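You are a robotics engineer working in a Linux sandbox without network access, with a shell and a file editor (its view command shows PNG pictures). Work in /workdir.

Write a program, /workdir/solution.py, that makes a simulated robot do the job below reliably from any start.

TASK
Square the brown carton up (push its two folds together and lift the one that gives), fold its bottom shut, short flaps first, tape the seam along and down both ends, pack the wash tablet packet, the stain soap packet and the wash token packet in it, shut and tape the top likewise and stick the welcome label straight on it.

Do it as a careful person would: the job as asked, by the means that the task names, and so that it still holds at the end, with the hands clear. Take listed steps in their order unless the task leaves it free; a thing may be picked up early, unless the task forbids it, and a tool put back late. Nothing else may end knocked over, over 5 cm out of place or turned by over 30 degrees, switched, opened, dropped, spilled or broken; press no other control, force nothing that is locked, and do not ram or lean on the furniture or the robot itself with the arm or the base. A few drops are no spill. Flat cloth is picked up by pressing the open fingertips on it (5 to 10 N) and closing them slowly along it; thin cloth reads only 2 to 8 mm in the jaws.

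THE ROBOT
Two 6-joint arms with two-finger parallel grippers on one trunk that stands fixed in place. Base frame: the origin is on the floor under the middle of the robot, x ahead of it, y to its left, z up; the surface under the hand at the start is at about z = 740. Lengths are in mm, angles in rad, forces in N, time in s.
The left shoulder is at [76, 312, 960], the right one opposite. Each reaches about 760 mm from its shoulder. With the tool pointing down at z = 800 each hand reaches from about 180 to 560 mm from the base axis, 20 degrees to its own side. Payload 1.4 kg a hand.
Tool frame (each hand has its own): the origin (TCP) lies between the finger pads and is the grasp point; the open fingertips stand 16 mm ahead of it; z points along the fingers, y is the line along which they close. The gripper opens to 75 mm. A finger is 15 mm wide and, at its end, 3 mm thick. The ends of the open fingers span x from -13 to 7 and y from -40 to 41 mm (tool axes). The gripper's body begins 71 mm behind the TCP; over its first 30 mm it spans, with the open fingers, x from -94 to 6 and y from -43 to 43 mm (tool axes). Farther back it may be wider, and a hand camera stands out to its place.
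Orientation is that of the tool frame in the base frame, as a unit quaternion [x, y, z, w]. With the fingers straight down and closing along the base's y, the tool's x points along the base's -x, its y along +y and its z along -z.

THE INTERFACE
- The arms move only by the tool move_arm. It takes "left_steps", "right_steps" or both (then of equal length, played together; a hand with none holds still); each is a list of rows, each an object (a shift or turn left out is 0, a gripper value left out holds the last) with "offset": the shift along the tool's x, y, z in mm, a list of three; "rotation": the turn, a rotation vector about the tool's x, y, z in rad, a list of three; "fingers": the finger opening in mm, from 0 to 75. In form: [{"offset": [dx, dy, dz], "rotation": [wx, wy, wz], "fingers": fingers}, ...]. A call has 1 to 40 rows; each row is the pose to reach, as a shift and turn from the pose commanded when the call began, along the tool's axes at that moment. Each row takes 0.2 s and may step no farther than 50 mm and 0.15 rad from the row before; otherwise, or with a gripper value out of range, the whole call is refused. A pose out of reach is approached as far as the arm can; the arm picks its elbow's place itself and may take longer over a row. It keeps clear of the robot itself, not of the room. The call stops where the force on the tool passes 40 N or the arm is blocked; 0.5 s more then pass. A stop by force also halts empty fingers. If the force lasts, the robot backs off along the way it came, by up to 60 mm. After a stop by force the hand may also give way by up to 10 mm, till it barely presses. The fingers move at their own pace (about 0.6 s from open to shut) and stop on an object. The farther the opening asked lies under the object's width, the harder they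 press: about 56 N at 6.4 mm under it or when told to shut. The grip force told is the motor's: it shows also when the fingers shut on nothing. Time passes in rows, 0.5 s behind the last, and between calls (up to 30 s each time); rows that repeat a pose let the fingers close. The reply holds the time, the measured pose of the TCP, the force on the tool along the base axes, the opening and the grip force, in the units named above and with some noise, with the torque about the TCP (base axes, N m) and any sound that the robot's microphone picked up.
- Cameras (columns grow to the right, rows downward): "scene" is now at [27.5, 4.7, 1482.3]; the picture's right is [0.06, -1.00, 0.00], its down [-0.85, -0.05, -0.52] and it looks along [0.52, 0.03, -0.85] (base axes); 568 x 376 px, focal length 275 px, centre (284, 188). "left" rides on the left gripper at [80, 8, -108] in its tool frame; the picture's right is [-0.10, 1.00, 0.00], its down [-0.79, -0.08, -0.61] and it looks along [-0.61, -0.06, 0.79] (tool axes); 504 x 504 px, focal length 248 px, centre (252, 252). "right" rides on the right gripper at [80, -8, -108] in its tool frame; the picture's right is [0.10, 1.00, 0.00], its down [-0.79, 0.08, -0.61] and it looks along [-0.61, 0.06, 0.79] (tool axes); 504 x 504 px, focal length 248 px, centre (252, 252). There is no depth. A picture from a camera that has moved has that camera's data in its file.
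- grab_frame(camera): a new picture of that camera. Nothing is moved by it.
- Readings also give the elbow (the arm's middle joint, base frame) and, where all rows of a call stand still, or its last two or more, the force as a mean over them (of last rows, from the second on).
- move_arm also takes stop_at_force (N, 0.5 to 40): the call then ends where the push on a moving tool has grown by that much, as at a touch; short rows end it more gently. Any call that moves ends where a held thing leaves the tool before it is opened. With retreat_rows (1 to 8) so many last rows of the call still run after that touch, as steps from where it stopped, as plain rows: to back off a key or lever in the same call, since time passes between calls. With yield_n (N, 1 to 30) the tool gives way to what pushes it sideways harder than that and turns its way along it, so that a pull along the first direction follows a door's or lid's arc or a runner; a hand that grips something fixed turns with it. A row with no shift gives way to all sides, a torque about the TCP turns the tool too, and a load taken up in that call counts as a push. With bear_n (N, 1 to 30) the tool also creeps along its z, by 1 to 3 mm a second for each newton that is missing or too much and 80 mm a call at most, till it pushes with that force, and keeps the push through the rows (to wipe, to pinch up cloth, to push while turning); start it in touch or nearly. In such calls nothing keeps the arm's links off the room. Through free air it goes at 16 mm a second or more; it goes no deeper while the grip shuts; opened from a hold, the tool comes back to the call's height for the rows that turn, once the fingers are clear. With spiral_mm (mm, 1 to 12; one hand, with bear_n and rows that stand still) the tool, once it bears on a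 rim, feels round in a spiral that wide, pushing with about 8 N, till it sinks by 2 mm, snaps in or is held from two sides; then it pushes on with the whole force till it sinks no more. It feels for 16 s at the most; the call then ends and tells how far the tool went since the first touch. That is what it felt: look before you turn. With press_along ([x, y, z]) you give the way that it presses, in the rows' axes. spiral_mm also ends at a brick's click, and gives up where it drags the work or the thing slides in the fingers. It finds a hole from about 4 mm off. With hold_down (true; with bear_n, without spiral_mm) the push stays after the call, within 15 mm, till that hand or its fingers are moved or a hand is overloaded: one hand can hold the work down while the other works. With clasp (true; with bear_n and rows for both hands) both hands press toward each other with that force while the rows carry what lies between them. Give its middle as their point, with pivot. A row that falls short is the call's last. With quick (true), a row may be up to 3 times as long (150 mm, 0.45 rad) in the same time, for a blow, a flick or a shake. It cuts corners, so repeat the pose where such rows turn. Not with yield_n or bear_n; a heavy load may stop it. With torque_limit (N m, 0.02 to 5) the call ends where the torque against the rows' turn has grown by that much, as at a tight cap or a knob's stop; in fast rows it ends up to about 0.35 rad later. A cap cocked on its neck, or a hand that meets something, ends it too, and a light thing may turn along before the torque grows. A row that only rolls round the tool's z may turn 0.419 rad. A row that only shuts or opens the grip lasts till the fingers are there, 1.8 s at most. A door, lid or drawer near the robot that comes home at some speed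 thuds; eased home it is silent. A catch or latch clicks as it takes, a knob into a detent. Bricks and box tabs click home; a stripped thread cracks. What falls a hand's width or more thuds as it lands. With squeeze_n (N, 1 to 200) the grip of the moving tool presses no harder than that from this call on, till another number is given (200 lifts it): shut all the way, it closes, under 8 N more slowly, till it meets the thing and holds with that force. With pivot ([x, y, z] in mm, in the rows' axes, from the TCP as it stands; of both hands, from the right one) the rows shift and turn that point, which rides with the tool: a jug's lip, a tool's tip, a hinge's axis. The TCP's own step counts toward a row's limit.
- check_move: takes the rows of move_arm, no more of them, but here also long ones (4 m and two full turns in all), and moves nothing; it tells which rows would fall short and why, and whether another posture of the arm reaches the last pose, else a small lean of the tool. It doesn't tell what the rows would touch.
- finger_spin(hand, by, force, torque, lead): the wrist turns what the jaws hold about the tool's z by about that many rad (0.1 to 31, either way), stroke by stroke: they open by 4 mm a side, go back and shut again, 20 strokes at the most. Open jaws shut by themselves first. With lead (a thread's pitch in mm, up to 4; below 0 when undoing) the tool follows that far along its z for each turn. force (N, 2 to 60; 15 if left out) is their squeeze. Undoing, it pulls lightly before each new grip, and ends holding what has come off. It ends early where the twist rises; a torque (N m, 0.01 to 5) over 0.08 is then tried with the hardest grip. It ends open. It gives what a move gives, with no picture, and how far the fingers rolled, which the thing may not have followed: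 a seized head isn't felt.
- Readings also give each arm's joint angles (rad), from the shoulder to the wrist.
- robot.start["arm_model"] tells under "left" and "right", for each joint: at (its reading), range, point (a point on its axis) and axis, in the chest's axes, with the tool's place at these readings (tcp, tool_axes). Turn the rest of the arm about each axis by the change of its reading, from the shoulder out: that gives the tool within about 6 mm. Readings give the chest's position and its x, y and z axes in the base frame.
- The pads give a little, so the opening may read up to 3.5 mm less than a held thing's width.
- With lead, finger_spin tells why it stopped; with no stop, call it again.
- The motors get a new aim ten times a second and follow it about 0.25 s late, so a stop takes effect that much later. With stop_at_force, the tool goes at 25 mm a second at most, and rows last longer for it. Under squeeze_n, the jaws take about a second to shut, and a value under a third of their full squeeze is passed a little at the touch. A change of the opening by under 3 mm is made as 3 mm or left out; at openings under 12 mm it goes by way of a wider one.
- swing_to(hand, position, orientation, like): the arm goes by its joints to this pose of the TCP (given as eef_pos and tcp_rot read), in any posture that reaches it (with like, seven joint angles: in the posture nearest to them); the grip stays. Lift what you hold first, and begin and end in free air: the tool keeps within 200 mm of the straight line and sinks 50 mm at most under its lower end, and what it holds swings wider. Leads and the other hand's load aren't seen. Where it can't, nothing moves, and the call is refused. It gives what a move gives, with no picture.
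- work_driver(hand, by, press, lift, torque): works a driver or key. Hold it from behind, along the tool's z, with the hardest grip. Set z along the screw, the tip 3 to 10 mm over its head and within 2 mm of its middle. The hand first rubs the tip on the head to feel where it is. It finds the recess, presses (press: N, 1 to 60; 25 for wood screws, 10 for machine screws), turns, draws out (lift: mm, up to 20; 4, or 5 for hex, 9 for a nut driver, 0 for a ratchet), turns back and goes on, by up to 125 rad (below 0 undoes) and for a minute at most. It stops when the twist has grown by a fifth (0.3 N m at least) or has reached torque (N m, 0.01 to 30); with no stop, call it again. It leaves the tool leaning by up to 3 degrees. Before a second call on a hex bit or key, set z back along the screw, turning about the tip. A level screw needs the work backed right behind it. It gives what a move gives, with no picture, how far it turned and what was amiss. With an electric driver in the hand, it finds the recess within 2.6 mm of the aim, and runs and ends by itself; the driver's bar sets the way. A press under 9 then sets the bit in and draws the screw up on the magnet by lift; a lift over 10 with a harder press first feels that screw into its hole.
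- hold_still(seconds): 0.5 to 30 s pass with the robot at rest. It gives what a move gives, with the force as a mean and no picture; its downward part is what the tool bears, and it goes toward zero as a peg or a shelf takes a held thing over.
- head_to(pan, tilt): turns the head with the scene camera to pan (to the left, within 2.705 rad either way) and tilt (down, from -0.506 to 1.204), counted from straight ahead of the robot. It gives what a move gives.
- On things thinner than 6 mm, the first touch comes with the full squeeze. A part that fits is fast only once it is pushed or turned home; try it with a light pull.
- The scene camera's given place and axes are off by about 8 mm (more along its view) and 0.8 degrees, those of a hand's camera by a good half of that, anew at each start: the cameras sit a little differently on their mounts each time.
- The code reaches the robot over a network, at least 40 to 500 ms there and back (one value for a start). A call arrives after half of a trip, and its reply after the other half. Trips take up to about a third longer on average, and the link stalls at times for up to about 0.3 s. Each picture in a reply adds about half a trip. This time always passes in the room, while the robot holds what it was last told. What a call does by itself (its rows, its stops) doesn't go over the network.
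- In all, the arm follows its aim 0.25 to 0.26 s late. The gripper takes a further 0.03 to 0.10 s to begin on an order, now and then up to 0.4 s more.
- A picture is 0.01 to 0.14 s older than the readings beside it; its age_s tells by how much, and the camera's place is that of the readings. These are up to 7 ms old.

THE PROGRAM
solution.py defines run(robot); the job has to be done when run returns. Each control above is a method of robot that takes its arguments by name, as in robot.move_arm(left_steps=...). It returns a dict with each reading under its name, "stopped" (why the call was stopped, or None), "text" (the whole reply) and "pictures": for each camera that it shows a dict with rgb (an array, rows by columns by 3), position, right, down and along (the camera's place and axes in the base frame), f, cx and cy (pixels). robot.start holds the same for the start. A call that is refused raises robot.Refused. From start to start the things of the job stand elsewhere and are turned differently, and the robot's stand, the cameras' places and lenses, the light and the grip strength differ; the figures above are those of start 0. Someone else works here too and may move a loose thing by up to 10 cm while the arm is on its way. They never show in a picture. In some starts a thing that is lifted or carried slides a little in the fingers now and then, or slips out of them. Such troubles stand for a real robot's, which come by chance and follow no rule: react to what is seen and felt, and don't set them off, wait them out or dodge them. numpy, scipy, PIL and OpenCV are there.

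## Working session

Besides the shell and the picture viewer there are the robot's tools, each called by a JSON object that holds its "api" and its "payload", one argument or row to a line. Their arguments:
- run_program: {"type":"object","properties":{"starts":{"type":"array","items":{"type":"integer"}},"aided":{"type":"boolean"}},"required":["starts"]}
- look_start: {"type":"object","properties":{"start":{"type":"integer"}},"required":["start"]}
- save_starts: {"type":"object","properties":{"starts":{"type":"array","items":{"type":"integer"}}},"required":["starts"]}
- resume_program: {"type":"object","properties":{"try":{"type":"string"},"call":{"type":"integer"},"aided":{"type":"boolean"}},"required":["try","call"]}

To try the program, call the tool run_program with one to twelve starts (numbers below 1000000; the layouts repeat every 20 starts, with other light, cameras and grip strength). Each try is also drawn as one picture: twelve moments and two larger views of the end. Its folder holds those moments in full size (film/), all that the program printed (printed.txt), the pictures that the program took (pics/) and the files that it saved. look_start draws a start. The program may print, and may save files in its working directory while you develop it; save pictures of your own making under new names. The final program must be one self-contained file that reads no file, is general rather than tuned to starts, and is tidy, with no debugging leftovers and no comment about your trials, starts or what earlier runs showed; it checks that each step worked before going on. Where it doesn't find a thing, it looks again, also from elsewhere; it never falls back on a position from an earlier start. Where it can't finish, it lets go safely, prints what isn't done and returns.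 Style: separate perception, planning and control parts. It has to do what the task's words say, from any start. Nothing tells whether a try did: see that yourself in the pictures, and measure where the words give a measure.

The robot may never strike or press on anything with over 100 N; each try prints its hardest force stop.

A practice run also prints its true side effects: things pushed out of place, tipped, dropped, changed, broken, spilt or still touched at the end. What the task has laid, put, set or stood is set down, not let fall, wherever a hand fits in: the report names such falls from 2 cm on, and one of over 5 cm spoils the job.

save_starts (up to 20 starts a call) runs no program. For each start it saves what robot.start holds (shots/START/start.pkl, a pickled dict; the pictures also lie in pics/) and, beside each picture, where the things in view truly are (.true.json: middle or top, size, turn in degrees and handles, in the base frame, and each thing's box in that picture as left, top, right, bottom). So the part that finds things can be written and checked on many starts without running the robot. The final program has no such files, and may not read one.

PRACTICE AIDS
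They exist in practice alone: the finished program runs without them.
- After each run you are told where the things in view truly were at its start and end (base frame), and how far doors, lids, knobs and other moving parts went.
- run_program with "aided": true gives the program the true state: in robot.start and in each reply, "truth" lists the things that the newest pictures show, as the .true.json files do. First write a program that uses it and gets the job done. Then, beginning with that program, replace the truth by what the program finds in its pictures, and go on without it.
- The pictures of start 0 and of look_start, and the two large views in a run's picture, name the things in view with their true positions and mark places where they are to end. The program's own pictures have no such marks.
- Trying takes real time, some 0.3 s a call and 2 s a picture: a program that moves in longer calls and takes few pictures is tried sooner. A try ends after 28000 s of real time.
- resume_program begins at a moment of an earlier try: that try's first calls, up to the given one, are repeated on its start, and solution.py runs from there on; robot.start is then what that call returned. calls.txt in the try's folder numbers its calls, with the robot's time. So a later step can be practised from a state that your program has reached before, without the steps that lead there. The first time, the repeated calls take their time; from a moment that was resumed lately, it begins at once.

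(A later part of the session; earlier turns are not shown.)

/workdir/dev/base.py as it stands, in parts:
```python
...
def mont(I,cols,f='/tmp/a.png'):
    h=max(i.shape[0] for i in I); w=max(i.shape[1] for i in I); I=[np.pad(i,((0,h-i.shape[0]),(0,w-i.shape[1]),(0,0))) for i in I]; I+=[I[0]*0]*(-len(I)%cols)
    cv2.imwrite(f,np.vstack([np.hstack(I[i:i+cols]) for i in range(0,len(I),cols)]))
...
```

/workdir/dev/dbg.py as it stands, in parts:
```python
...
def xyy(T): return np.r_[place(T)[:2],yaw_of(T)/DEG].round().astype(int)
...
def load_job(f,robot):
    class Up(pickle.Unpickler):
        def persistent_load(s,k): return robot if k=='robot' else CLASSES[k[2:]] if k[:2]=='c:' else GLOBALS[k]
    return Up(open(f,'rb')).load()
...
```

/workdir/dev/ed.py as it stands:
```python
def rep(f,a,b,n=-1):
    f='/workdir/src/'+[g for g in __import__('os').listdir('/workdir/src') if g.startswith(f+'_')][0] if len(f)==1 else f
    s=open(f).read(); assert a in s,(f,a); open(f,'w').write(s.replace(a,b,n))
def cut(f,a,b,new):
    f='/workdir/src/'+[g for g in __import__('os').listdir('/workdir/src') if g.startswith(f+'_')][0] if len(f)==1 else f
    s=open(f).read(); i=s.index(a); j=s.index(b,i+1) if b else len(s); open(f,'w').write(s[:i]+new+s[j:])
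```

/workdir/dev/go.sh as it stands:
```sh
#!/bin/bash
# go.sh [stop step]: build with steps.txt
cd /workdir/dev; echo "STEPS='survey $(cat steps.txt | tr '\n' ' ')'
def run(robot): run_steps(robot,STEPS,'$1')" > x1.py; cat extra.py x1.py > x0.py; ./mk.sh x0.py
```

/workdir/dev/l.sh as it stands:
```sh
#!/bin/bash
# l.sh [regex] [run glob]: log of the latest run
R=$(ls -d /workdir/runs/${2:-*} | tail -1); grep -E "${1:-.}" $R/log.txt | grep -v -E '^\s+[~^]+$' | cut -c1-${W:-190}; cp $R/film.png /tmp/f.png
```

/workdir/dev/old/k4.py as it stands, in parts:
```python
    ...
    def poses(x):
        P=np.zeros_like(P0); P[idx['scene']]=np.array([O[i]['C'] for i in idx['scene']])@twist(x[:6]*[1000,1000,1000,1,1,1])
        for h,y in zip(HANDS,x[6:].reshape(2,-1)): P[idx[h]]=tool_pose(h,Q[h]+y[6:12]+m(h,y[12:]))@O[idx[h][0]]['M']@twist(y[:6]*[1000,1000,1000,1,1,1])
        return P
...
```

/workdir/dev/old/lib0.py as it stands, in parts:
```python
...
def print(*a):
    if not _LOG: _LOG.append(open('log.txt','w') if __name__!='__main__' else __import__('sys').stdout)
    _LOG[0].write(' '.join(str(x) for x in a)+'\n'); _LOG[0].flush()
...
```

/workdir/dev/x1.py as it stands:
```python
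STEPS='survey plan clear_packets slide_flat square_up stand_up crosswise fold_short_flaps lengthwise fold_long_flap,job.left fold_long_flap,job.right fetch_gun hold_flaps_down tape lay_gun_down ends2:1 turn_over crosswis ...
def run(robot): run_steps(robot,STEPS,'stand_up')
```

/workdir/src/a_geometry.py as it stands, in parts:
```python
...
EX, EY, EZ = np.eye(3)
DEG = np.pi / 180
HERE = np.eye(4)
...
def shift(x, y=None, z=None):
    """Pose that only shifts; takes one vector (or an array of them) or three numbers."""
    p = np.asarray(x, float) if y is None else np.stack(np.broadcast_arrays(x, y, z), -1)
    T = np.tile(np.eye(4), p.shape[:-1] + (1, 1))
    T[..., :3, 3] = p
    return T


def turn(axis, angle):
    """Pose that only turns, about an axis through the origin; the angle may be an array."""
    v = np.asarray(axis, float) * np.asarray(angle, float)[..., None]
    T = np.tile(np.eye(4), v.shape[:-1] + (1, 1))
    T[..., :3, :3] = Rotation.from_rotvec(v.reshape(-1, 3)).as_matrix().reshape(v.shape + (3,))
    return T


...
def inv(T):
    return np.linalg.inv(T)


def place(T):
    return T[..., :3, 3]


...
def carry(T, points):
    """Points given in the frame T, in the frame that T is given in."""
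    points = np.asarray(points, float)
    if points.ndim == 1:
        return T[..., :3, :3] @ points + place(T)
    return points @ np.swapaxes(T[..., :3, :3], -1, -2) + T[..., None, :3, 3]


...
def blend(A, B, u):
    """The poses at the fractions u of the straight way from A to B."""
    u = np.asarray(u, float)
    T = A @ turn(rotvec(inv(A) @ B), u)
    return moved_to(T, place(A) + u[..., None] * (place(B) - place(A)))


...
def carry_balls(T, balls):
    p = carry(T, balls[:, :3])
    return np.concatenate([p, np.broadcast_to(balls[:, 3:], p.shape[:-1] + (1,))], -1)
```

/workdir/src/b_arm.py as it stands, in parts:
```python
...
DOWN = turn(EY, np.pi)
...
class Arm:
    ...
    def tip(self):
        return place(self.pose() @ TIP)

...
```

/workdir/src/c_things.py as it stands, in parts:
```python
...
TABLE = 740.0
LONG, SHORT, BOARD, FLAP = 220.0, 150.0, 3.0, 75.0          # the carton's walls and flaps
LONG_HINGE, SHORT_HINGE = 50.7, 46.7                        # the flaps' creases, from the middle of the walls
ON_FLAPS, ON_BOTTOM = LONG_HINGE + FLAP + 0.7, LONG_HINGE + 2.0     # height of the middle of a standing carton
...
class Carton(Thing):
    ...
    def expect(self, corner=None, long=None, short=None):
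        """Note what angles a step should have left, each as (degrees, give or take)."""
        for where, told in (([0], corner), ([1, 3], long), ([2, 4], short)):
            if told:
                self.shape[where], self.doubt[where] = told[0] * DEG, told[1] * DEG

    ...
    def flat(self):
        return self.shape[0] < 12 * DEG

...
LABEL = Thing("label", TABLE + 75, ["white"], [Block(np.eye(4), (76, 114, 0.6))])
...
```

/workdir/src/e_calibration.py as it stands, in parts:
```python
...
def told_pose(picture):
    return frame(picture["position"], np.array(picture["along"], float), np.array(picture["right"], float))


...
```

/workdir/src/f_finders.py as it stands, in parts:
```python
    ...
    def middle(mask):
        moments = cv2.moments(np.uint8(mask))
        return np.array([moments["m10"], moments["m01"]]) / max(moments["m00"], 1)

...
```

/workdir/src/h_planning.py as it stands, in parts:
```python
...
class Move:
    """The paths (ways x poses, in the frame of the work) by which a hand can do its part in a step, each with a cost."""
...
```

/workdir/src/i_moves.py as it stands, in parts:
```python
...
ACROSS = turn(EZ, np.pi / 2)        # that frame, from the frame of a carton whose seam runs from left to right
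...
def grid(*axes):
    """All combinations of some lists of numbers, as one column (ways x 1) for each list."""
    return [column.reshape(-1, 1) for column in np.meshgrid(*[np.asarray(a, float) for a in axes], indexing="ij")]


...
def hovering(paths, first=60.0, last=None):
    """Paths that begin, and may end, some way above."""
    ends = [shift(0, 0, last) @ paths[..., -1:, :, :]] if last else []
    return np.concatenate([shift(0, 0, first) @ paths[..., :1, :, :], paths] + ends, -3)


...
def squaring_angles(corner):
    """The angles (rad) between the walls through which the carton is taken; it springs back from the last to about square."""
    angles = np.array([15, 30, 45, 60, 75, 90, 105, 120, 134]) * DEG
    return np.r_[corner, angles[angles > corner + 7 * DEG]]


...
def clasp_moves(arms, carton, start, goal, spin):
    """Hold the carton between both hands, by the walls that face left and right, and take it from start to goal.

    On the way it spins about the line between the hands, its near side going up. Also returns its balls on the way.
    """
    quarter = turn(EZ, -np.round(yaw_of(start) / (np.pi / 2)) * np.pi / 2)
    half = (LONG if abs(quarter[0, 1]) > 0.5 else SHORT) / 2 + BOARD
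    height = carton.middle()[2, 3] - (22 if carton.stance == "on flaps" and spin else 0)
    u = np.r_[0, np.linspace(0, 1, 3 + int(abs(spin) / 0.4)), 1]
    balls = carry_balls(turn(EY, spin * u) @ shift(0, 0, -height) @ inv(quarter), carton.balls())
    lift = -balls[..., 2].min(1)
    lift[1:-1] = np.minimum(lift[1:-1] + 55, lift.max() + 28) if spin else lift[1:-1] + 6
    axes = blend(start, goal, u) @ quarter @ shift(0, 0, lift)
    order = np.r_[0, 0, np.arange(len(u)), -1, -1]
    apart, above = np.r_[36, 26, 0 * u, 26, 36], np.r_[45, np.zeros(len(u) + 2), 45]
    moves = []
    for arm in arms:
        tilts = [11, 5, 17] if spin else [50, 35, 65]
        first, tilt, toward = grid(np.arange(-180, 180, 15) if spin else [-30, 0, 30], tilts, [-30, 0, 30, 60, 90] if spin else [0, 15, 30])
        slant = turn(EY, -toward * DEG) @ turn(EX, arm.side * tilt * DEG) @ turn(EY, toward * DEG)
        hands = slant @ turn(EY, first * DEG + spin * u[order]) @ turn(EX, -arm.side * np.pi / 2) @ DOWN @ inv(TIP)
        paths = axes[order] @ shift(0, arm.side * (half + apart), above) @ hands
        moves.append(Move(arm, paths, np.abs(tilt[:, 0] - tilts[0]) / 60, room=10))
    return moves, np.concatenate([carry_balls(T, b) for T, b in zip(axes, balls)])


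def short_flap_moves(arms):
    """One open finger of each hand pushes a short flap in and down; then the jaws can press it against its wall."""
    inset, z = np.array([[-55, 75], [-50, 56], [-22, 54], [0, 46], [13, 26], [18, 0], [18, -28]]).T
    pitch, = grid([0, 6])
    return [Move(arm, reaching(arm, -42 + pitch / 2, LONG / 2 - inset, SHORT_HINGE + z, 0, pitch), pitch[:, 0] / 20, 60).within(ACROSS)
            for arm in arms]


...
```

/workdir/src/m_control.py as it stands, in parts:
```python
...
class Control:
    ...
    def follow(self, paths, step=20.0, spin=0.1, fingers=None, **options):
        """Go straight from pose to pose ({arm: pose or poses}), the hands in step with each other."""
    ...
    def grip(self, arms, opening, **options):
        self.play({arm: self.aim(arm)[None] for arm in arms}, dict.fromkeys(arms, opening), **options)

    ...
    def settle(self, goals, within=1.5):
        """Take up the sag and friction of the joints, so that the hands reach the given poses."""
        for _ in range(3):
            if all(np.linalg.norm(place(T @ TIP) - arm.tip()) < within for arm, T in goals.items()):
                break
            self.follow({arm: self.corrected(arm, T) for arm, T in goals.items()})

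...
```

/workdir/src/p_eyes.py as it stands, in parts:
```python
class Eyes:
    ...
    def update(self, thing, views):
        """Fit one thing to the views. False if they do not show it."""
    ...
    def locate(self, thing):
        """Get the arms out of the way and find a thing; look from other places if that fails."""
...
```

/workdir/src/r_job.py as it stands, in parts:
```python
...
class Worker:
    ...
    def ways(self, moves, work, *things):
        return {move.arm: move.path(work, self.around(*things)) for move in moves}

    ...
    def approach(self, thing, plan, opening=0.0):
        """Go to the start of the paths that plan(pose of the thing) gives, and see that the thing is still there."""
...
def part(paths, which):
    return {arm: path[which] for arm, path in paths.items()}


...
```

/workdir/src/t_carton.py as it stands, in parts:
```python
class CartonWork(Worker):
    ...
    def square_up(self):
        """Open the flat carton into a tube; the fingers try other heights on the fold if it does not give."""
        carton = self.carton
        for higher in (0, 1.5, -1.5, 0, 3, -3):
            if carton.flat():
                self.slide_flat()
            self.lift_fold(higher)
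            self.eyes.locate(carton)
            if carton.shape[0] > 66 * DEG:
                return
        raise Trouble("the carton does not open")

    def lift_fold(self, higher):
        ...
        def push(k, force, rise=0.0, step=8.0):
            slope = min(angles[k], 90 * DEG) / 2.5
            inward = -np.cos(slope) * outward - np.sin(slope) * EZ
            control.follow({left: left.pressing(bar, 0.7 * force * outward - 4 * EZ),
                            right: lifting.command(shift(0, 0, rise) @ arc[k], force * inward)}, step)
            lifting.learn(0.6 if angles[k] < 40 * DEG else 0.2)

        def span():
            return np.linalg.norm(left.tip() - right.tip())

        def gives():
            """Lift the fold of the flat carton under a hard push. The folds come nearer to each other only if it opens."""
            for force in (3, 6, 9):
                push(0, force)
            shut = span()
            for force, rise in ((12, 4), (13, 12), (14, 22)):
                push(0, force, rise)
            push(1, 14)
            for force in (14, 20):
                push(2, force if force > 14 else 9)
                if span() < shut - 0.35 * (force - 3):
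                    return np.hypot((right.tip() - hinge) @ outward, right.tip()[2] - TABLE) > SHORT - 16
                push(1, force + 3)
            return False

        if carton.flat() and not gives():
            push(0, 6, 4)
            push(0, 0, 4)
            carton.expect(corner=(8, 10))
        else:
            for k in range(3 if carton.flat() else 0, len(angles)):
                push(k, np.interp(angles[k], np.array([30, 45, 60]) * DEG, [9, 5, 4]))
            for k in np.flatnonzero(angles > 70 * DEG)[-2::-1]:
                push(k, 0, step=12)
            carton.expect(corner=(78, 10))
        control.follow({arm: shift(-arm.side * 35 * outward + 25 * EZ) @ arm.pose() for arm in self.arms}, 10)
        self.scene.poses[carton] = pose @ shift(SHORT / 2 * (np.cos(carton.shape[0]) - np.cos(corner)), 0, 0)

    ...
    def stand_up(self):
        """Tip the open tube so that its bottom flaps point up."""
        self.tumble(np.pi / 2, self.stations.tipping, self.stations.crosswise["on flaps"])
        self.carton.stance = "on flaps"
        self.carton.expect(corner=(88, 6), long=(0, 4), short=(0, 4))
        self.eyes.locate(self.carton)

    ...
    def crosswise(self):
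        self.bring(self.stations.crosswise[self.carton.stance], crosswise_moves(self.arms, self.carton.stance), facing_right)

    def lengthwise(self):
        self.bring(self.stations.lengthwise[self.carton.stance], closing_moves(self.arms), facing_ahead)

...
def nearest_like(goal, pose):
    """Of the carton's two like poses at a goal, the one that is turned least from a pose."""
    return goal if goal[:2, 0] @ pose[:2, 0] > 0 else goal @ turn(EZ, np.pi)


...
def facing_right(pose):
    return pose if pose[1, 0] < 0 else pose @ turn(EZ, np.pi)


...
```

```bash
cd /workdir/dev; W=100 ./l.sh . '081_start12' | sed -n '/STEP stand_up/,/CK stand_up/p' | grep -E 'box|#16[0-2]' | head -20; python3 - <<'E'
import json,glob
for s in range(20):
    f=glob.glob(f'/workdir/shots/{s}/**/*scene*.true.json',recursive=True)
    if not f: print(s,'none'); continue
    t=json.load(open(f[0])); t=t if isinstance(t,list) else t.get('things',t)
    d={x['name'].replace('brown carton ',''):x for x in t}
    c=d.get('brown carton'); 
    import numpy as np
    b=[np.array(v['centre']) for k,v in d.items() if 'bottom flap' in k]; u=[np.array(v['centre']) for k,v in d.items() if 'top flap' in k]
    print(s,c and (c['centre'],c['yaw']),'bottom',np.mean(b,0).round() if b else None,'top',np.mean(u,0).round() if u else None)
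E
./l.sh xxx; python3 -c "
from PIL import Image
im=Image.open('/tmp/f.png'); print(im.size)"
```

```text
      box [327 114 -92] z816 tilt0 up90 W76 
      box [327 115 -92] z817 tilt0 up90 W77 
   #160 t300 l [318 115 919] lag [7 5 1] F [0 5 2] w 0.0 m0.16
   #160 t300 r [ 320 -110  914] lag [ 1 -4 -8] F [-2 -2  0] w 0.0 m0.24
      box [311   2 -95] z914 tilt6 up174 W102 
   #161 t303 l [314 112 869] lag [3 2 0] F [-1  1  0] w 0.0 m0.16
   #161 t303 r [ 321 -107  876] lag [ 2 -1  3] F [ 1 -1  1] w 0.0 m0.21
      box [ 285    1 -106] z867 tilt0 up180 W108 
   #162 t305 l [314 140 865] lag [ 0  0 -2] F [-2 -1 -1] w 0.0 m0.21
   #162 t305 r [ 322 -136  868] lag [-1  2  1] F [-2  0  0] w 0.0 m0.24
      box [ 286    7 -102] z866 tilt0 up180 W92 
0 ([422.0, -38.0, 742.0], 7.0) bottom [ 470. -120.  747.] top [486.  56. 746.]
1 ([287.0, 55.0, 742.0], -76.0) bottom [212.  -4. 747.] top [381.  40. 747.]
2 ([334.0, 103.0, 742.0], -88.0) bottom [247.  63. 747.] top [422.  68. 747.]
3 ([343.0, 122.0, 742.0], -92.0) bottom [250. -42. 748.] top [424. -48. 748.]
4 ([322.0, -10.0, 742.0], -108.0) bottom [227. -19. 747.] top [394. -74. 747.]
5 ([345.0, 70.0, 742.0], -90.0) bottom [257.  32. 747.] top [433.  32. 747.]
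6 ([282.0, 65.0, 742.0], -63.0) bottom [221.  -8. 747.] top [377.  70. 747.]
7 ([390.0, 8.0, 742.0], -74.0) bottom [317. -53. 747.] top [485.  -5. 747.]
8 ([476.0, 97.0, 742.0], -90.0) bottom [388.  59. 747.] top [563.  59. 747.]
9 ([343.0, 38.0, 742.0], -77.0) bottom [266. -18. 747.] top [436.  20. 747.]
10 None bottom [407. -68. 747.] top [583. -68. 747.]
11 ([404.0, 8.0, 742.0], -83.0) bottom [322. -41. 747.] top [496. -19. 747.]
12 ([425.0, 180.0, 742.0], -101.0) bottom [331. 159. 747.] top [503. 125. 747.]
13 None bottom [355.  10. 747.] top [500. -88. 747.]
14 ([347.0, -61.0, 742.0], -85.0) bottom [ 264. -107.  747.] top [438. -91. 747.]
15 ([445.0, -30.0, 742.0], -90.0) bottom [357. -68. 747.] top [533. -68. 747.]
16 ([388.0, 18.0, 742.0], -75.0) bottom [313. -42. 747.] top [483.   4. 747.]
17 ([419.0, 190.0, 742.0], -68.0) bottom [353. 121. 747.] top [514. 188. 747.]
18 ([416.0, 54.0, 742.0], -64.0) bottom [354. -18. 747.] top [511.  58. 747.]
19 ([286.0, 103.0, 742.0], -73.0) bottom [214.  41. 747.] top [381.  93. 747.]
(1280, 1000)
```

View /workdir/runs/084_start8/film.png

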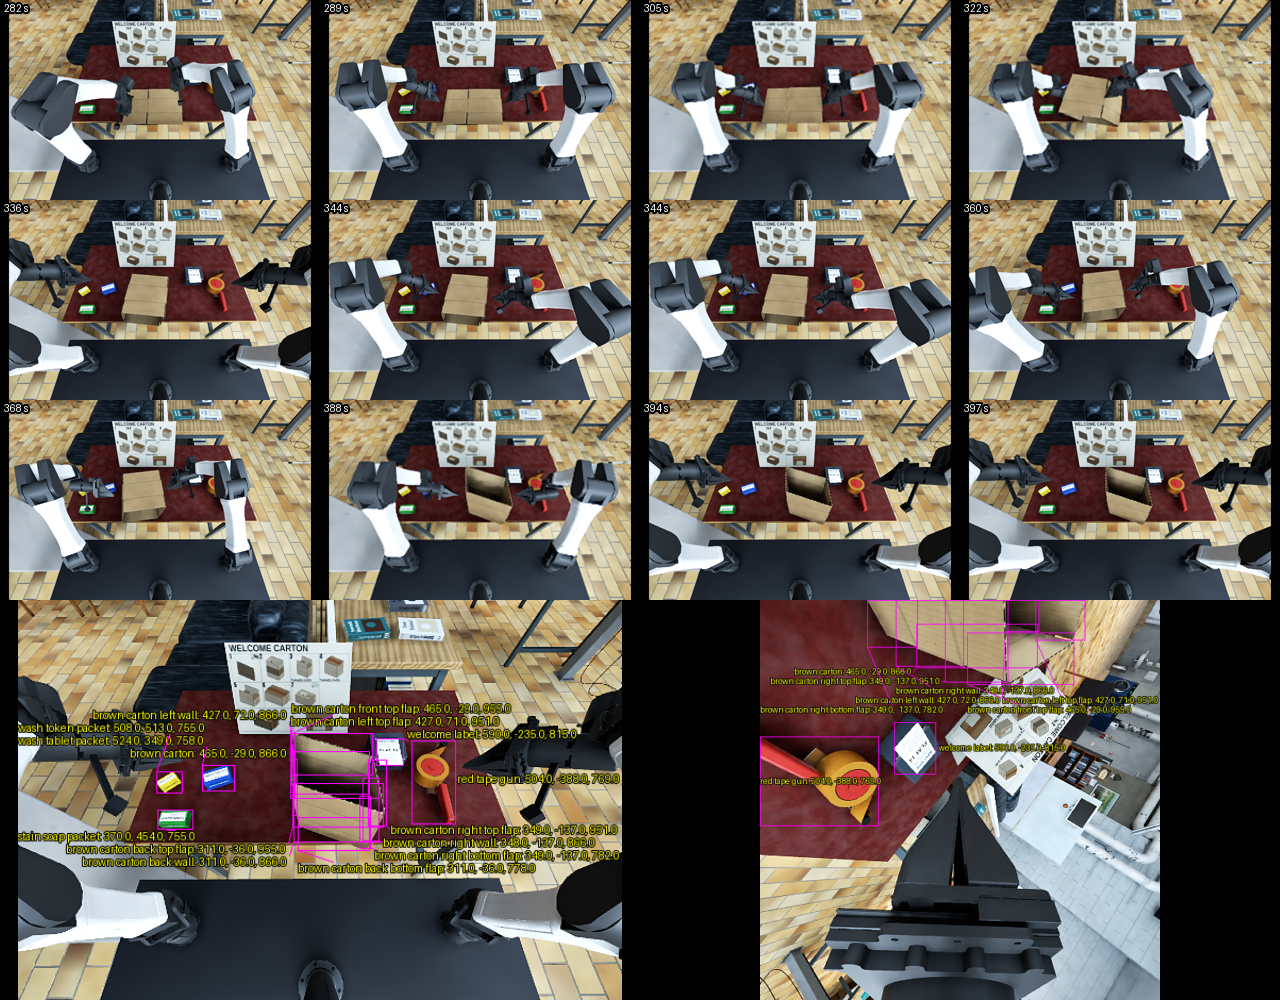

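```bash
cd /workdir/dev; python3 - <<'E'
from ed import *
rep('i','[15, 30, 45, 60, 75, 90, 105, 120, 134]','[15, 30, 45, 60, 75, 90, 103, 115, 126]')
rep('i','''    On the way it spins about the line between the hands, its near side going up. Also returns its balls on the way.
''','''    On the way it spins about the line between the hands, its near side going up; they hold it on the side that is to
    end on top, so that its weight helps. Also returns its balls on the way.
''')
cut('i','    height = carton.middle()[2, 3] - (22','    order = np.r_[0, 0, np.arange','''    off_centre = carry(turn(EY, -spin), 26 * EZ) * (spin != 0)
    u = np.r_[0, np.linspace(0, 1, 3 + int(abs(spin) / 0.4)), 1]
    balls = carry_balls(turn(EY, spin * u) @ shift(-place(carton.middle()) - off_centre) @ inv(quarter), carton.balls())
    lift = -balls[..., 2].min(1)
    lift[1:-1] = np.minimum(lift[1:-1] + 55, lift.max() + 24) if spin else lift[1:-1] + 6
    axes = blend(start, goal, u) @ quarter @ shift(off_centre[0] * (1 - u), 0, lift)
''')
rep('i','''def short_flap_moves(arms):''','''def truing_moves(arms, route, corners):
    """Each hand holds an upright short flap by its edge; along a route they turn the end walls through some angles."""
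    tilt, = grid(np.arange(-40, 41, 10))
    grips = turn(EZ, np.pi / 2 - corners) @ turn(EY, tilt * DEG) @ DOWN
    edges = [route @ ACROSS @ shift(0, arm.side * (LONG + BOARD) / 2, ON_FLAPS + SHORT_HINGE + FLAP - 10) for arm in arms]
    return [Move(arm, hovering(edge @ grips, 55, 55), 0.5 * (1 - np.cos(tilt[:, 0] * DEG)), 40) for arm, edge in zip(arms, edges)]


def short_flap_moves(arms):''')
cut('t','            push(1, 14)\n','        if carton.flat() and not','''            for force in (14, 18, 22):
                push(1, force)
                push(2, 9)
                if span() < shut - 3:
                    return np.hypot((right.tip() - hinge) @ outward, right.tip()[2] - TABLE) > SHORT - 16
            return False

''')
rep('t','carton.shape[0] > 66 * DEG','carton.shape[0] > 62 * DEG')
rep('t','carton.expect(corner=(78, 10))','carton.expect(corner=(75, 10))')
rep('t','self.carton.expect(corner=(88, 6), long=(0, 4), short=(0, 4))','self.carton.expect(corner=(92, 14), long=(0, 4), short=(0, 4))')
rep('t','''    def lengthwise(self):''','''    def true_up(self):
        """Make the standing tube square, so that its short flaps fit between the long walls."""
        carton, control = self.carton, self.control

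        def plan(pose):
            route = blend(facing_right(pose), self.stations.crosswise[carton.stance], np.linspace(0, 1, 4))
            return self.ways(truing_moves(self.arms, route, np.linspace(carton.shape[0], past_square, 4)), HERE, carton)

        for _ in range(4):
            skew = np.pi / 2 - carton.shape[0]
            if abs(skew) < 5.5 * DEG:
                return
            past_square = np.pi / 2 + np.clip(skew, -10 * DEG, 10 * DEG)
            paths = self.approach(carton, plan, 50)
            control.follow(part(paths, 1), 12)
            control.settle(part(paths, 1))
            control.grip(self.arms, 0, squeeze_n=200)
            control.follow(part(paths, np.s_[2:-1]), 10, 0.08)
            control.settle(part(paths, -2), 2.5)
            control.grip(self.arms, 50)
            control.follow(part(paths, -1))
            self.scene.poses[carton] = nearest_like(self.stations.crosswise[carton.stance], self.scene.poses[carton])
            carton.expect(corner=(90, 8))
            self.eyes.locate(carton)

    def lengthwise(self):''')
E
sed -i 's/stand_up crosswise fold_short/stand_up crosswise true_up fold_short/' steps.txt; ./go.sh fold_short_flaps
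```

```text
(no output)
```

{"api": "resume_program", "payload": {
  "try": "081_start8",
  "call": 131,
  "aided": true
}}

```text
start 8: the program ran to its end; ended at 462 s after 109 calls; force stops 0; side effects: none; picture: runs/085_start8/film.png
truly, at the start (base frame, mm): brown carton middle [476.0, 97.0, 742.0], turned -90.0 degrees; wash tablet packet middle [575.0, 414.0, 758.0], turned -31.0 degrees; brown carton inside top [431.0, 97.0, 818.0], turned -90.0 degrees; stain soap packet middle [348.0, 355.0, 755.0], turned 94.0 degrees; wash token packet middle [683.0, 122.0, 755.0], turned -36.0 degrees; welcome label middle [590.0, -235.0, 815.0], turned -90.0 degrees; brown carton back bottom flap middle [387.0, -53.0, 751.0], turned to 0.0 degrees (shut 90.0, open 0.0); brown carton left bottom flap middle [391.0, 132.0, 748.0], turned to 0.0 degrees (shut 90.0, open 0.0); brown carton left wall middle [476.0, 132.0, 748.0], turned to 2.0 degrees (shut 90.0, open 0.0); brown carton front bottom flap middle [387.0, 97.0, 742.0], turned to 0.0 degrees (shut 90.0, open 0.0); brown carton back wall middle [476.0, -53.0, 751.0], turned to 178.0 degrees (shut 90.0, open 0.0); brown carton left top flap middle [561.0, 132.0, 748.0], turned to 0.0 degrees (shut 90.0, open 0.0); brown carton front top flap middle [565.0, 97.0, 742.0], turned to 0.0 degrees (shut 90.0, open 0.0); brown carton back top flap middle [564.0, -53.0, 751.0], turned to 0.0 degrees (shut 90.0, open 0.0)
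truly, at the end (base frame, mm): brown carton middle [302.0, -29.0, 866.0], turned -90.0 degrees; wash tablet packet middle [524.0, 349.0, 758.0], turned -68.0 degrees; brown carton inside top [378.0, -28.0, 911.0], turned -90.0 degrees; stain soap packet middle [370.0, 454.0, 755.0], turned 91.0 degrees; wash token packet middle [508.0, 513.0, 755.0], turned -48.0 degrees; welcome label middle [590.0, -235.0, 815.0], turned -90.0 degrees; brown carton right bottom flap middle [380.0, -103.0, 913.0], turned to 90.5 degrees (shut 90.0, open 0.0); brown carton right wall middle [380.0, -141.0, 866.0], turned to 89.0 degrees (shut 90.0, open 0.0); brown carton left wall middle [378.0, 82.0, 866.0], turned to 89.0 degrees (shut 90.0, open 0.0); brown carton left bottom flap middle [377.0, 44.0, 913.0], turned to 90.4 degrees (shut 90.0, open 0.0); brown carton front bottom flap middle [301.0, -29.0, 955.0], turned to -0.3 degrees (shut 90.0, open 0.0); brown carton back bottom flap middle [455.0, -30.0, 955.0], turned to 0.0 degrees (shut 90.0, open 0.0); brown carton right top flap middle [379.0, -141.0, 782.0], turned to -0.0 degrees (shut 90.0, open 0.0); brown carton left top flap middle [378.0, 81.0, 782.0], turned to 1.3 degrees (shut 90.0, open 0.0); brown carton back wall middle [455.0, -30.0, 866.0], turned to 91.0 degrees (shut 90.0, open 0.0); red tape gun middle [504.0, -388.0, 769.0], turned -2.0 degrees
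truly, parts that move: brown carton back bottom flap turns from 90 (shut) to 0 (open) degrees: 0 at the start, 0 to 0 on the way, 0 at the end; brown carton left bottom flap turns from 90 (shut) to 0 (open) degrees: 0 at the start, -0.2 to 163 on the way, 90.4 at the end; brown carton left wall turns from 90 (shut) to 0 (open) degrees: 2 at the start, 2 to 135 on the way, 89 at the end; brown carton front bottom flap turns from 90 (shut) to 0 (open) degrees: 0 at the start, -0.3 to 1.4 on the way, -0.3 at the end; brown carton back wall turns from 90 (shut) to 0 (open) degrees: 178 at the start, 45 to 178 on the way, 91 at the end; brown carton left top flap turns from 90 (shut) to 0 (open) degrees: 0 at the start, 0 to 4.5 on the way, 1.3 at the end; brown carton front top flap turns from 90 (shut) to 0 (open) degrees: 0 at the start, -0.8 to 0.5 on the way, -0.6 at the end; brown carton back top flap turns from 90 (shut) to 0 (open) degrees: 0 at the start, -0.8 to 5 on the way, 1.2 at the end
```

```bash
cd /workdir/dev; W=130 ./l.sh 'box|SEE|CK|FAIL|Trouble|HALT|Error' | head -80
```

```text
      box [399  43 -91] z747 tilt0 up90 W2 
SEE #136 carton 1.80 [393  46 -91] [2 0 0 0 0] err [-5.4  3.6 -0. ] z746 W2 
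      box [398  43 -91] z746 tilt0 up90 W2 
      box [399  44 -91] z746 tilt0 up90 W2 
      box [398  44 -91] z746 tilt0 up90 W2 
      box [400  44 -91] z746 tilt0 up90 W2 
      box [401  44 -91] z746 tilt0 up90 W2 
      box [401  44 -91] z747 tilt0 up90 W2 
      box [401  44 -91] z751 tilt1 up90 W4 
      box [401  45 -91] z756 tilt0 up90 W9 
      box [401  46 -91] z760 tilt0 up90 W13 
      box [403  48 -91] z775 tilt4 up90 W15 
      box [403  62 -91] z793 tilt0 up90 W40 
      box [403  77 -91] z807 tilt0 up90 W57 
      box [403  96 -91] z816 tilt0 up90 W73 
      box [403 116 -91] z820 tilt1 up90 W89 
      box [404 133 -91] z819 tilt1 up90 W103 
      box [392 135 -97] z816 tilt4 up89 W123 LT=4
      box [392 140 -98] z814 tilt7 up90 W135 LT=3
      box [395 140 -96] z817 tilt4 up90 W123 LT=2
      box [395 128 -96] z815 tilt0 up90 W107 
      box [394 112 -96] z818 tilt0 up90 W95 
      box [392  93 -96] z818 tilt0 up90 W80 
      box [391  90 -96] z817 tilt0 up90 W78 
SEE #165 carton 1.94 [388  94 -96] [77  0  0  0  0] err [-3.   3.8  0.3] z817 W78 
CK square_up 166
SEE #171 carton 1.58 [385  92 -95] [80  0  0  0  0] err [-6.2  1.9  0.9] z817 W78 
      box [392  88 -96] z817 tilt0 up90 W77 
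      box [393  89 -96] z818 tilt0 up90 W80 
      box [412 113 -83] z915 tilt24 up156 W89 
      box [416 114 -82] z884 tilt22 up158 W84 BT=5
      box [351 109 -82] z864 tilt2 up178 W82 
SEE #183 carton 1.79 [346 113 -82] [99  6  1 -9 -2] err [-4.9  4.4  0.7] z864 W82 
CK stand_up 184
SEE #187 carton 1.73 [348 116 -83] [99  6  1 -5 -2] err [-2.6  7.2 -1.2] z864 W82 
      box [355 108 -84] z865 tilt1 up179 W82 
      box [375 -24 -92] z867 tilt0 up180 W87 
      box [377 -28 -92] z867 tilt0 up180 W87 
      box [378 -30 -92] z866 tilt0 up180 W87 
      box [377 -33 -92] z866 tilt0 up180 W84 
SEE #200 carton 1.83 [374 -30 -91] [97  5  0 -7  0] err [-2.6  3.2  1.3] z866 W84 
CK crosswise 201
SEE #206 carton 1.58 [374 -27 -92] [96  4 -1 -7  0] err [-3.1  6.   0.4] z866 W84 
      box [377 -32 -93] z866 tilt0 up180 W84 
      box [376 -29 -92] z867 tilt0 up180 W97 
      box [378 -30 -93] z868 tilt0 up180 W98 
      box [378 -30 -90] z866 tilt0 up180 W92 
SEE #217 carton 1.85 [376 -26 -89] [89  4  0 -7 -1] err [-2.4  3.6  1.1] z866 W92 
CK true_up 218
SEE #223 carton 1.83 [372 -25 -90] [88  4 -2 -1 -2] err [-6.4  4.4  0.7] z866 W92 
      box [378 -28 -90] z866 tilt0 up180 W91 LB=106 RB=106
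      box [379 -29 -90] z866 tilt0 up180 W91 LB=121 RB=121
      box [379 -29 -90] z866 tilt0 up180 W90 LB=135 RB=135
   HALT stopped in row 5 (right hand): the held thing left the tool; the commanded pose is now the measured one
      box [379 -30 -90] z867 tilt0 up180 W90 LB=152 RB=151
   HALT stopped in row 1 (left hand): the held thing left the tool; the commanded pose is now the measured one
      box [379 -29 -90] z866 tilt0 up180 W90 LB=163 RB=166
   HALT stopped in row 1 (right hand): the held thing left the tool; the commanded pose is now the measured one
      box [378 -29 -90] z866 tilt0 up180 W89 LB=142 RB=143
      box [378 -29 -90] z866 tilt0 up180 W89 LB=118 RB=119
      box [378 -30 -90] z866 tilt0 up180 W89 LB=90 RB=90
      box [379 -30 -90] z866 tilt0 up180 W89 LB=90 RB=90
SEE #239 carton 1.89 [376 -26 -89] [92  4 93 -7 91] err [-2.4  3.8  0.9] z866 W89 LB=90 RB=90
CK fold_short_flaps 240
```

```bash
cd /workdir/dev; python3 - <<'E'
from ed import *
rep('i','''    order = np.r_[0, 0, np.arange(len(u)), -1, -1]
''','''    order = np.r_[0, 0, np.arange(len(u)), -1, -1]
    rolled = spin * (np.interp(u, [0, 0.35, 1], [0, 0.4, 0.72]) if carton.stance == "lying" else u)      # the light tube swings ahead
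''')
rep('i','turn(EY, first * DEG + spin * u[order])','turn(EY, first * DEG + rolled[order])')
E
python3 - <<'E'
import json,glob,numpy as np
for s in range(20):
    f=glob.glob(f'/workdir/shots/{s}/**/*.true.json',recursive=True)
    d={}
    for g in f:
        t=json.load(open(g)); t=t if isinstance(t,list) else t.get('things',t)
        d.update({x['name']:x for x in t})
    print(s,[(k[:8],v['centre'][:2],v['yaw']) for k,v in d.items() if 'label' in k or 'gun' in k or 'feeder' in k or 'leaflet' in k])
print({k:v for k,v in d.items() if 'label' in k or 'feeder' in k})
E
ls ../runs/085_start8/pics | head -40; grep -l -i label old/*.py
```

```text
0 [('welcome ', [566.0, -255.0], -84.0), ('label fe', [592.0, -252.0], -84.0)]
1 [('welcome ', [464.0, -340.0], -85.0), ('leaflet', [664.0, 40.0], -94.0), ('label fe', [490.0, -338.0], -85.0)]
2 [('welcome ', [516.0, -228.0], -92.0), ('leaflet', [645.0, 157.0], -80.0), ('label fe', [542.0, -229.0], -92.0)]
3 [('welcome ', [426.0, -238.0], -89.0), ('red tape', [397.0, -412.0], -12.0), ('label fe', [452.0, -238.0], -89.0)]
4 [('welcome ', [517.0, -298.0], -104.0), ('leaflet', [711.0, 16.0], -89.0), ('label fe', [542.0, -305.0], -104.0)]
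5 [('welcome ', [440.0, -285.0], -90.0), ('label fe', [466.0, -285.0], -90.0), ('leaflet', [684.0, 50.0], -90.0)]
6 [('welcome ', [402.0, -262.0], -114.0), ('label fe', [426.0, -272.0], -114.0)]
7 [('welcome ', [596.0, -309.0], -103.0), ('label fe', [622.0, -315.0], -103.0)]
8 [('welcome ', [590.0, -235.0], -90.0)]
9 [('welcome ', [575.0, -240.0], -100.0), ('label fe', [601.0, -245.0], -100.0)]
10 [('welcome ', [590.0, -385.0], -90.0)]
11 [('welcome ', [376.0, -319.0], -84.0), ('label fe', [402.0, -316.0], -84.0)]
12 [('welcome ', [547.0, -224.0], -82.0), ('leaflet', [676.0, 176.0], -105.0)]
13 [('welcome ', [617.0, -336.0], -84.0)]
14 [('welcome ', [557.0, -359.0], -92.0), ('label fe', [583.0, -360.0], -92.0), ('leaflet', [708.0, -3.0], -86.0)]
15 [('welcome ', [540.0, -385.0], -90.0), ('label fe', [566.0, -385.0], -90.0)]
16 [('welcome ', [452.0, -306.0], -97.0), ('label fe', [478.0, -309.0], -97.0)]
17 [('welcome ', [607.0, -177.0], -66.0), ('label fe', [631.0, -167.0], -66.0)]
18 [('welcome ', [584.0, -263.0], -73.0)]
19 [('welcome ', [490.0, -211.0], -100.0), ('label fe', [515.0, -216.0], -100.0), ('leaflet', [684.0, 102.0], -88.0)]
{'welcome label': {'name': 'welcome label', 'centre': [490.0, -211.0, 815.0], 'size': [76.0, 114.0, 0.0], 'yaw': -100.0, 'tilt': 0, 'foot_top_z': [814.0, 816.0], 'box': [0, 290, 39, 332]}, 'label feeder': {'name': 'label feeder', 'centre': [515.0, -216.0, 777.0], 'size': [120.0, 118.0, 75.0], 'yaw': -100.0, 'tilt': 0, 'foot_top_z': [740.0, 815.0], 'box': [0, 276, 77, 340]}}
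164_scene.json
164_scene.png
165_left.json
165_left.png
166_right.json
166_right.png
195_scene.json
195_scene.png
196_left.json
196_left.png
197_right.json
197_right.png
201_scene.json
201_scene.png
202_left.json
202_left.png
203_right.json
203_right.png
214_scene.json
214_scene.png
215_left.json
215_left.png
216_right.json
216_right.png
219_scene.json
219_scene.png
220_left.json
220_left.png
231_scene.json
231_scene.png
232_left.json
232_left.png
233_right.json
233_right.png
237_scene.json
237_scene.png
238_left.json
238_left.png
239_right.json
239_right.png
old/dbg.py
old/k1.py
old/k3.py
old/k8.py
```

```bash
cd /workdir/dev; cat crop.py base.py; python3 - <<'E'
import sys; sys.argv=['']
from base import *
import glob
job=load_job('/workdir/runs/081_start12/ck_plan_50.pkl' if glob.glob('/workdir/runs/081_start12/ck_plan_50.pkl') else glob.glob('/workdir/runs/081_start12/ck_plan*')[0],None)
job=job[0] if isinstance(job,tuple) else job
print(xyy(job.scene.poses[LABEL]))
import json
out=[]
for f in sorted(glob.glob('/workdir/runs/081_start12/pics/0[0-4]*_right.json')):
    d=json.load(open(f)); T=told_pose(d); 
    for nm,P in (('label',[547,-224,800]),('leaf',[676,176,873])):
        p=carry(inv(T),P); uv=d['f']*p[:2]/p[2]+252
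        print(f[-14:],nm,round(np.linalg.norm(p)),uv.round())
E
```

```text
import cv2,glob,sys,numpy as np
# crop.py cam x0 y0 x1 y1 scale cols [first [last]]
cam=sys.argv[1]; x0,y0,x1,y1,sc,cols=map(float,sys.argv[2:8]); R=sorted(glob.glob('/workdir/runs/*'))[-1]
F=sorted(glob.glob(R+'/pics/*_%s.png'%cam),key=lambda s:int(s.split('/')[-1].split('_')[0]))
if len(sys.argv)>8: F=F[int(sys.argv[8]):int(sys.argv[9]) if len(sys.argv)>9 else None]
I=[cv2.putText(cv2.resize((cv2.imread(f) if cam=="scene" else cv2.imread(f)[::-1,::-1].copy())[int(y0):int(y1),int(x0):int(x1)],None,fx=sc,fy=sc,interpolation=cv2.INTER_CUBIC),f.split('/')[-1],(3,12),0,.4,(0,255,255)) for f in F]; cols=int(cols)
I+=[I[0]*0]*(-len(I)%cols); cv2.imwrite('/tmp/a.png',np.vstack([np.hstack(I[i:i+cols]) for i in range(0,len(I),cols)]))
import glob,sys,pickle
exec(''.join(open(f).read() for f in sorted(glob.glob('/workdir/src/[a-y]_*.py')))+open('/workdir/dev/dbg.py').read()); DRY[0]=True
def draw(view,blocks,behind=(),k=1,col=(0,255,0),im=None):
    if im is None: im=cv2.resize(view.raw[...,::-1],None,fx=k,fy=k,interpolation=cv2.INTER_CUBIC)
    o=Outline(view,view.pose,blocks,behind,2,spacing=4)
    for p,f in zip(o.pixels,o.free): cv2.circle(im,tuple(((p+.5)*k-.5).round().astype(int).tolist()),1 if k>1.5 else 0,col if f else (255,0,255),-1)
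    return im
def mont(I,cols,f='/tmp/a.png'):
    h=max(i.shape[0] for i in I); w=max(i.shape[1] for i in I); I=[np.pad(i,((0,h-i.shape[0]),(0,w-i.shape[1]),(0,0))) for i in I]; I+=[I[0]*0]*(-len(I)%cols)
    cv2.imwrite(f,np.vstack([np.hstack(I[i:i+cols]) for i in range(0,len(I),cols)]))
def survey_data(st):
    d=pickle.load(open(sorted(glob.glob(f'/workdir/runs/*_start{st}/data.pkl'))[-1],'rb')); arms=[Arm('left'),Arm('right')]
    for a in arms: a.camera=d['mount'][a.name]
    d['truth']={**tdict(__import__('lay').truth(st).values()),**d['truth']}
    return d,arms
def views_of(d,arms,cam=np.eye(4)):
    V={'scene':[],'left':[],'right':[]}
    for s in d['shots']:
        for a in arms: a.q=s['q'][a.name]
        a=[a for a in arms if a.name==s['cam']]
        V[s['cam']].append(View(s['pic'],a[0].pose()@a[0].camera if a else told_pose(s['pic'])@cam,np.concatenate([a.hiding() for a in arms])))
    return V
def true_blocks(t):
    T,W,_=carton_from_truth(t)
    return carton_blocks(T,W*DEG)+[Block(true_pose(v),v['size'],n) for n,v in t.items() if 'packet' in n]
[ 547 -221   99]
000_right.json label 522 [ 86. 301.]
000_right.json leaf 550 [303. 390.]
035_right.json label 297 [399. -44.]
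035_right.json leaf 571 [174. 156.]
038_right.json label 325 [213. 102.]
038_right.json leaf 679 [275. 231.]
040_right.json label 402 [283. -49.]
040_right.json leaf 554 [196. 237.]
043_right.json label 349 [187. 143.]
043_right.json leaf 671 [326. 217.]
045_right.json label 460 [ 182. -130.]
045_right.json leaf 516 [132. 227.]
048_right.json label 450 [ 49. 197.]
048_right.json leaf 623 [248. 298.]
```

```bash
cd /workdir/dev; python3 - <<'E'
import cv2,numpy as np,json
from PIL import Image
a=cv2.imread('/workdir/runs/081_start12/pics/038_right.png')[30:190,130:300]; b=cv2.imread('/workdir/runs/081_start12/pics/043_right.png')[70:230,100:270]
c=cv2.imread('/workdir/runs/081_start12/pics/000_right.png')[290:450,220:390]
cv2.imwrite('/tmp/a.png',np.hstack([cv2.resize(i,None,fx=3,fy=3,interpolation=cv2.INTER_CUBIC) for i in (a,b,c)]))
E
```

```text
(no output)
```

View /tmp/a.png

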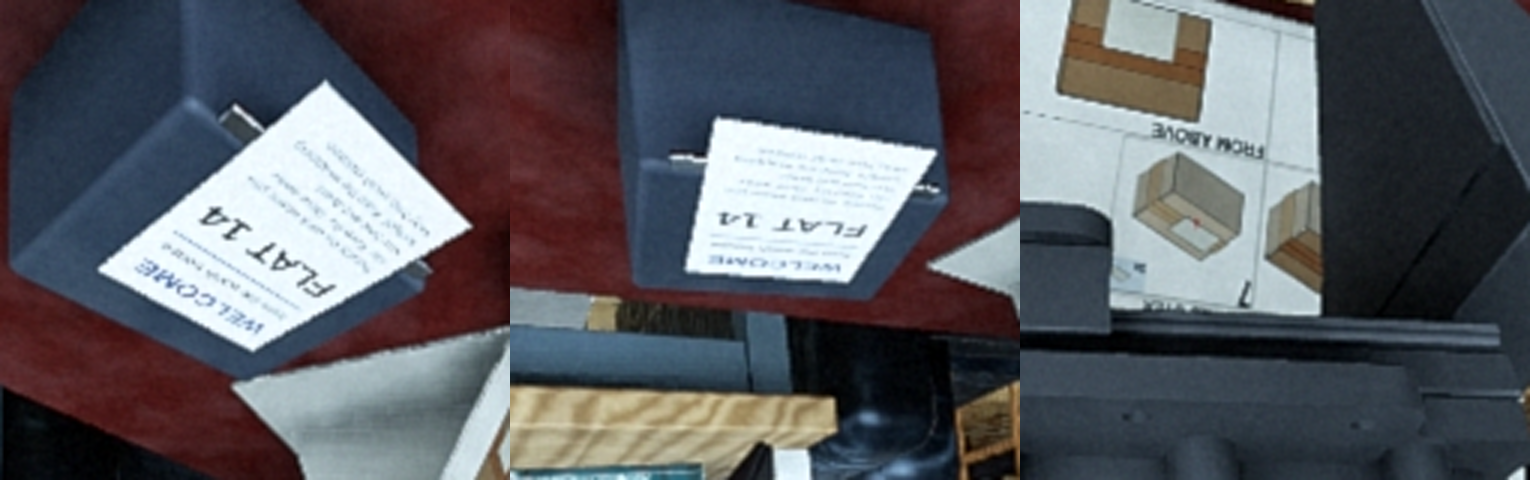

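```bash
cd /workdir/dev; python3 - <<'E'
import sys; sys.argv=['']
from base import *
import glob,json,lay
C=[]
for f in glob.glob('/workdir/runs/*/pics/*_[lr]*.json'):
    st=int(f.split('/')[3].split('start')[1])
    if st not in (3,12): continue
    d=json.load(open(f)); T=told_pose(d); P={12:[676,176,873],3:[690,120,873]}[st]
    p=carry(inv(T),P); uv=d['f']*p[:2]/max(p[2],1)+252
    if p[2]>0 and 100<uv[0]<400 and 60<uv[1]<300: C.append((round(np.linalg.norm(p)),f,uv.round()))
C.sort(key=lambda c:c[0]); print(*C[:6],sep='\n')
mont([cv2.imread(c[1][:-4]+'png')[::-1,::-1] for c in C[:6:2]],3)
E
```

```text
(145, '/workdir/runs/004_start3/pics/014_left.json', array([163., 265.]))
(207, '/workdir/runs/003_start3/pics/016_left.json', array([148., 118.]))
(452, '/workdir/runs/054_start3/pics/040_left.json', array([398., 125.]))
(455, '/workdir/runs/054_start12/pics/007_left.json', array([336., 124.]))
(456, '/workdir/runs/081_start12/pics/024_left.json', array([306., 226.]))
(456, '/workdir/runs/054_start3/pics/078_right.json', array([136., 248.]))
```

View /tmp/a.png

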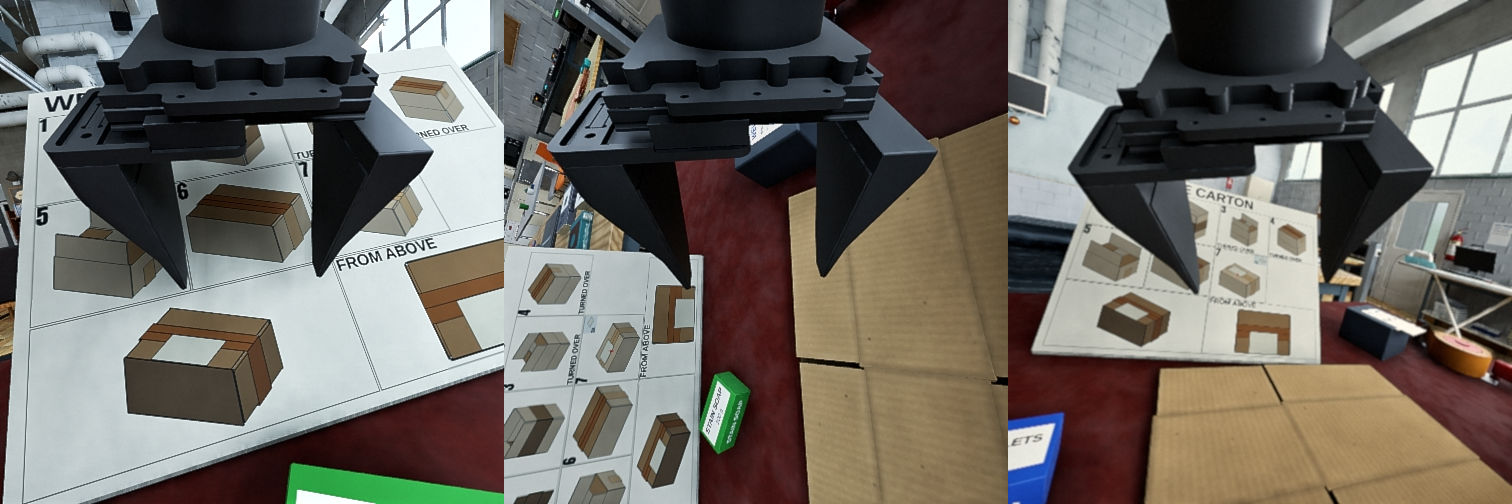

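```bash
cd /workdir/dev; python3 - <<'E'
import cv2,numpy as np
a=cv2.imread('/workdir/runs/003_start3/pics/016_left.png')[::-1,::-1]; b=cv2.imread('/workdir/runs/004_start3/pics/014_left.png')[::-1,::-1]; c=cv2.imread('/workdir/runs/081_start12/pics/000_right.png')[::-1,::-1]
I=[a[:,:],cv2.resize(b[280:448,115:283],None,fx=3,fy=3,interpolation=cv2.INTER_CUBIC),cv2.resize(c[140:266,170:296],None,fx=4,fy=4,interpolation=cv2.INTER_CUBIC)]
cv2.imwrite('/tmp/a.png',np.hstack(I))
E
```

```text
(no output)
```

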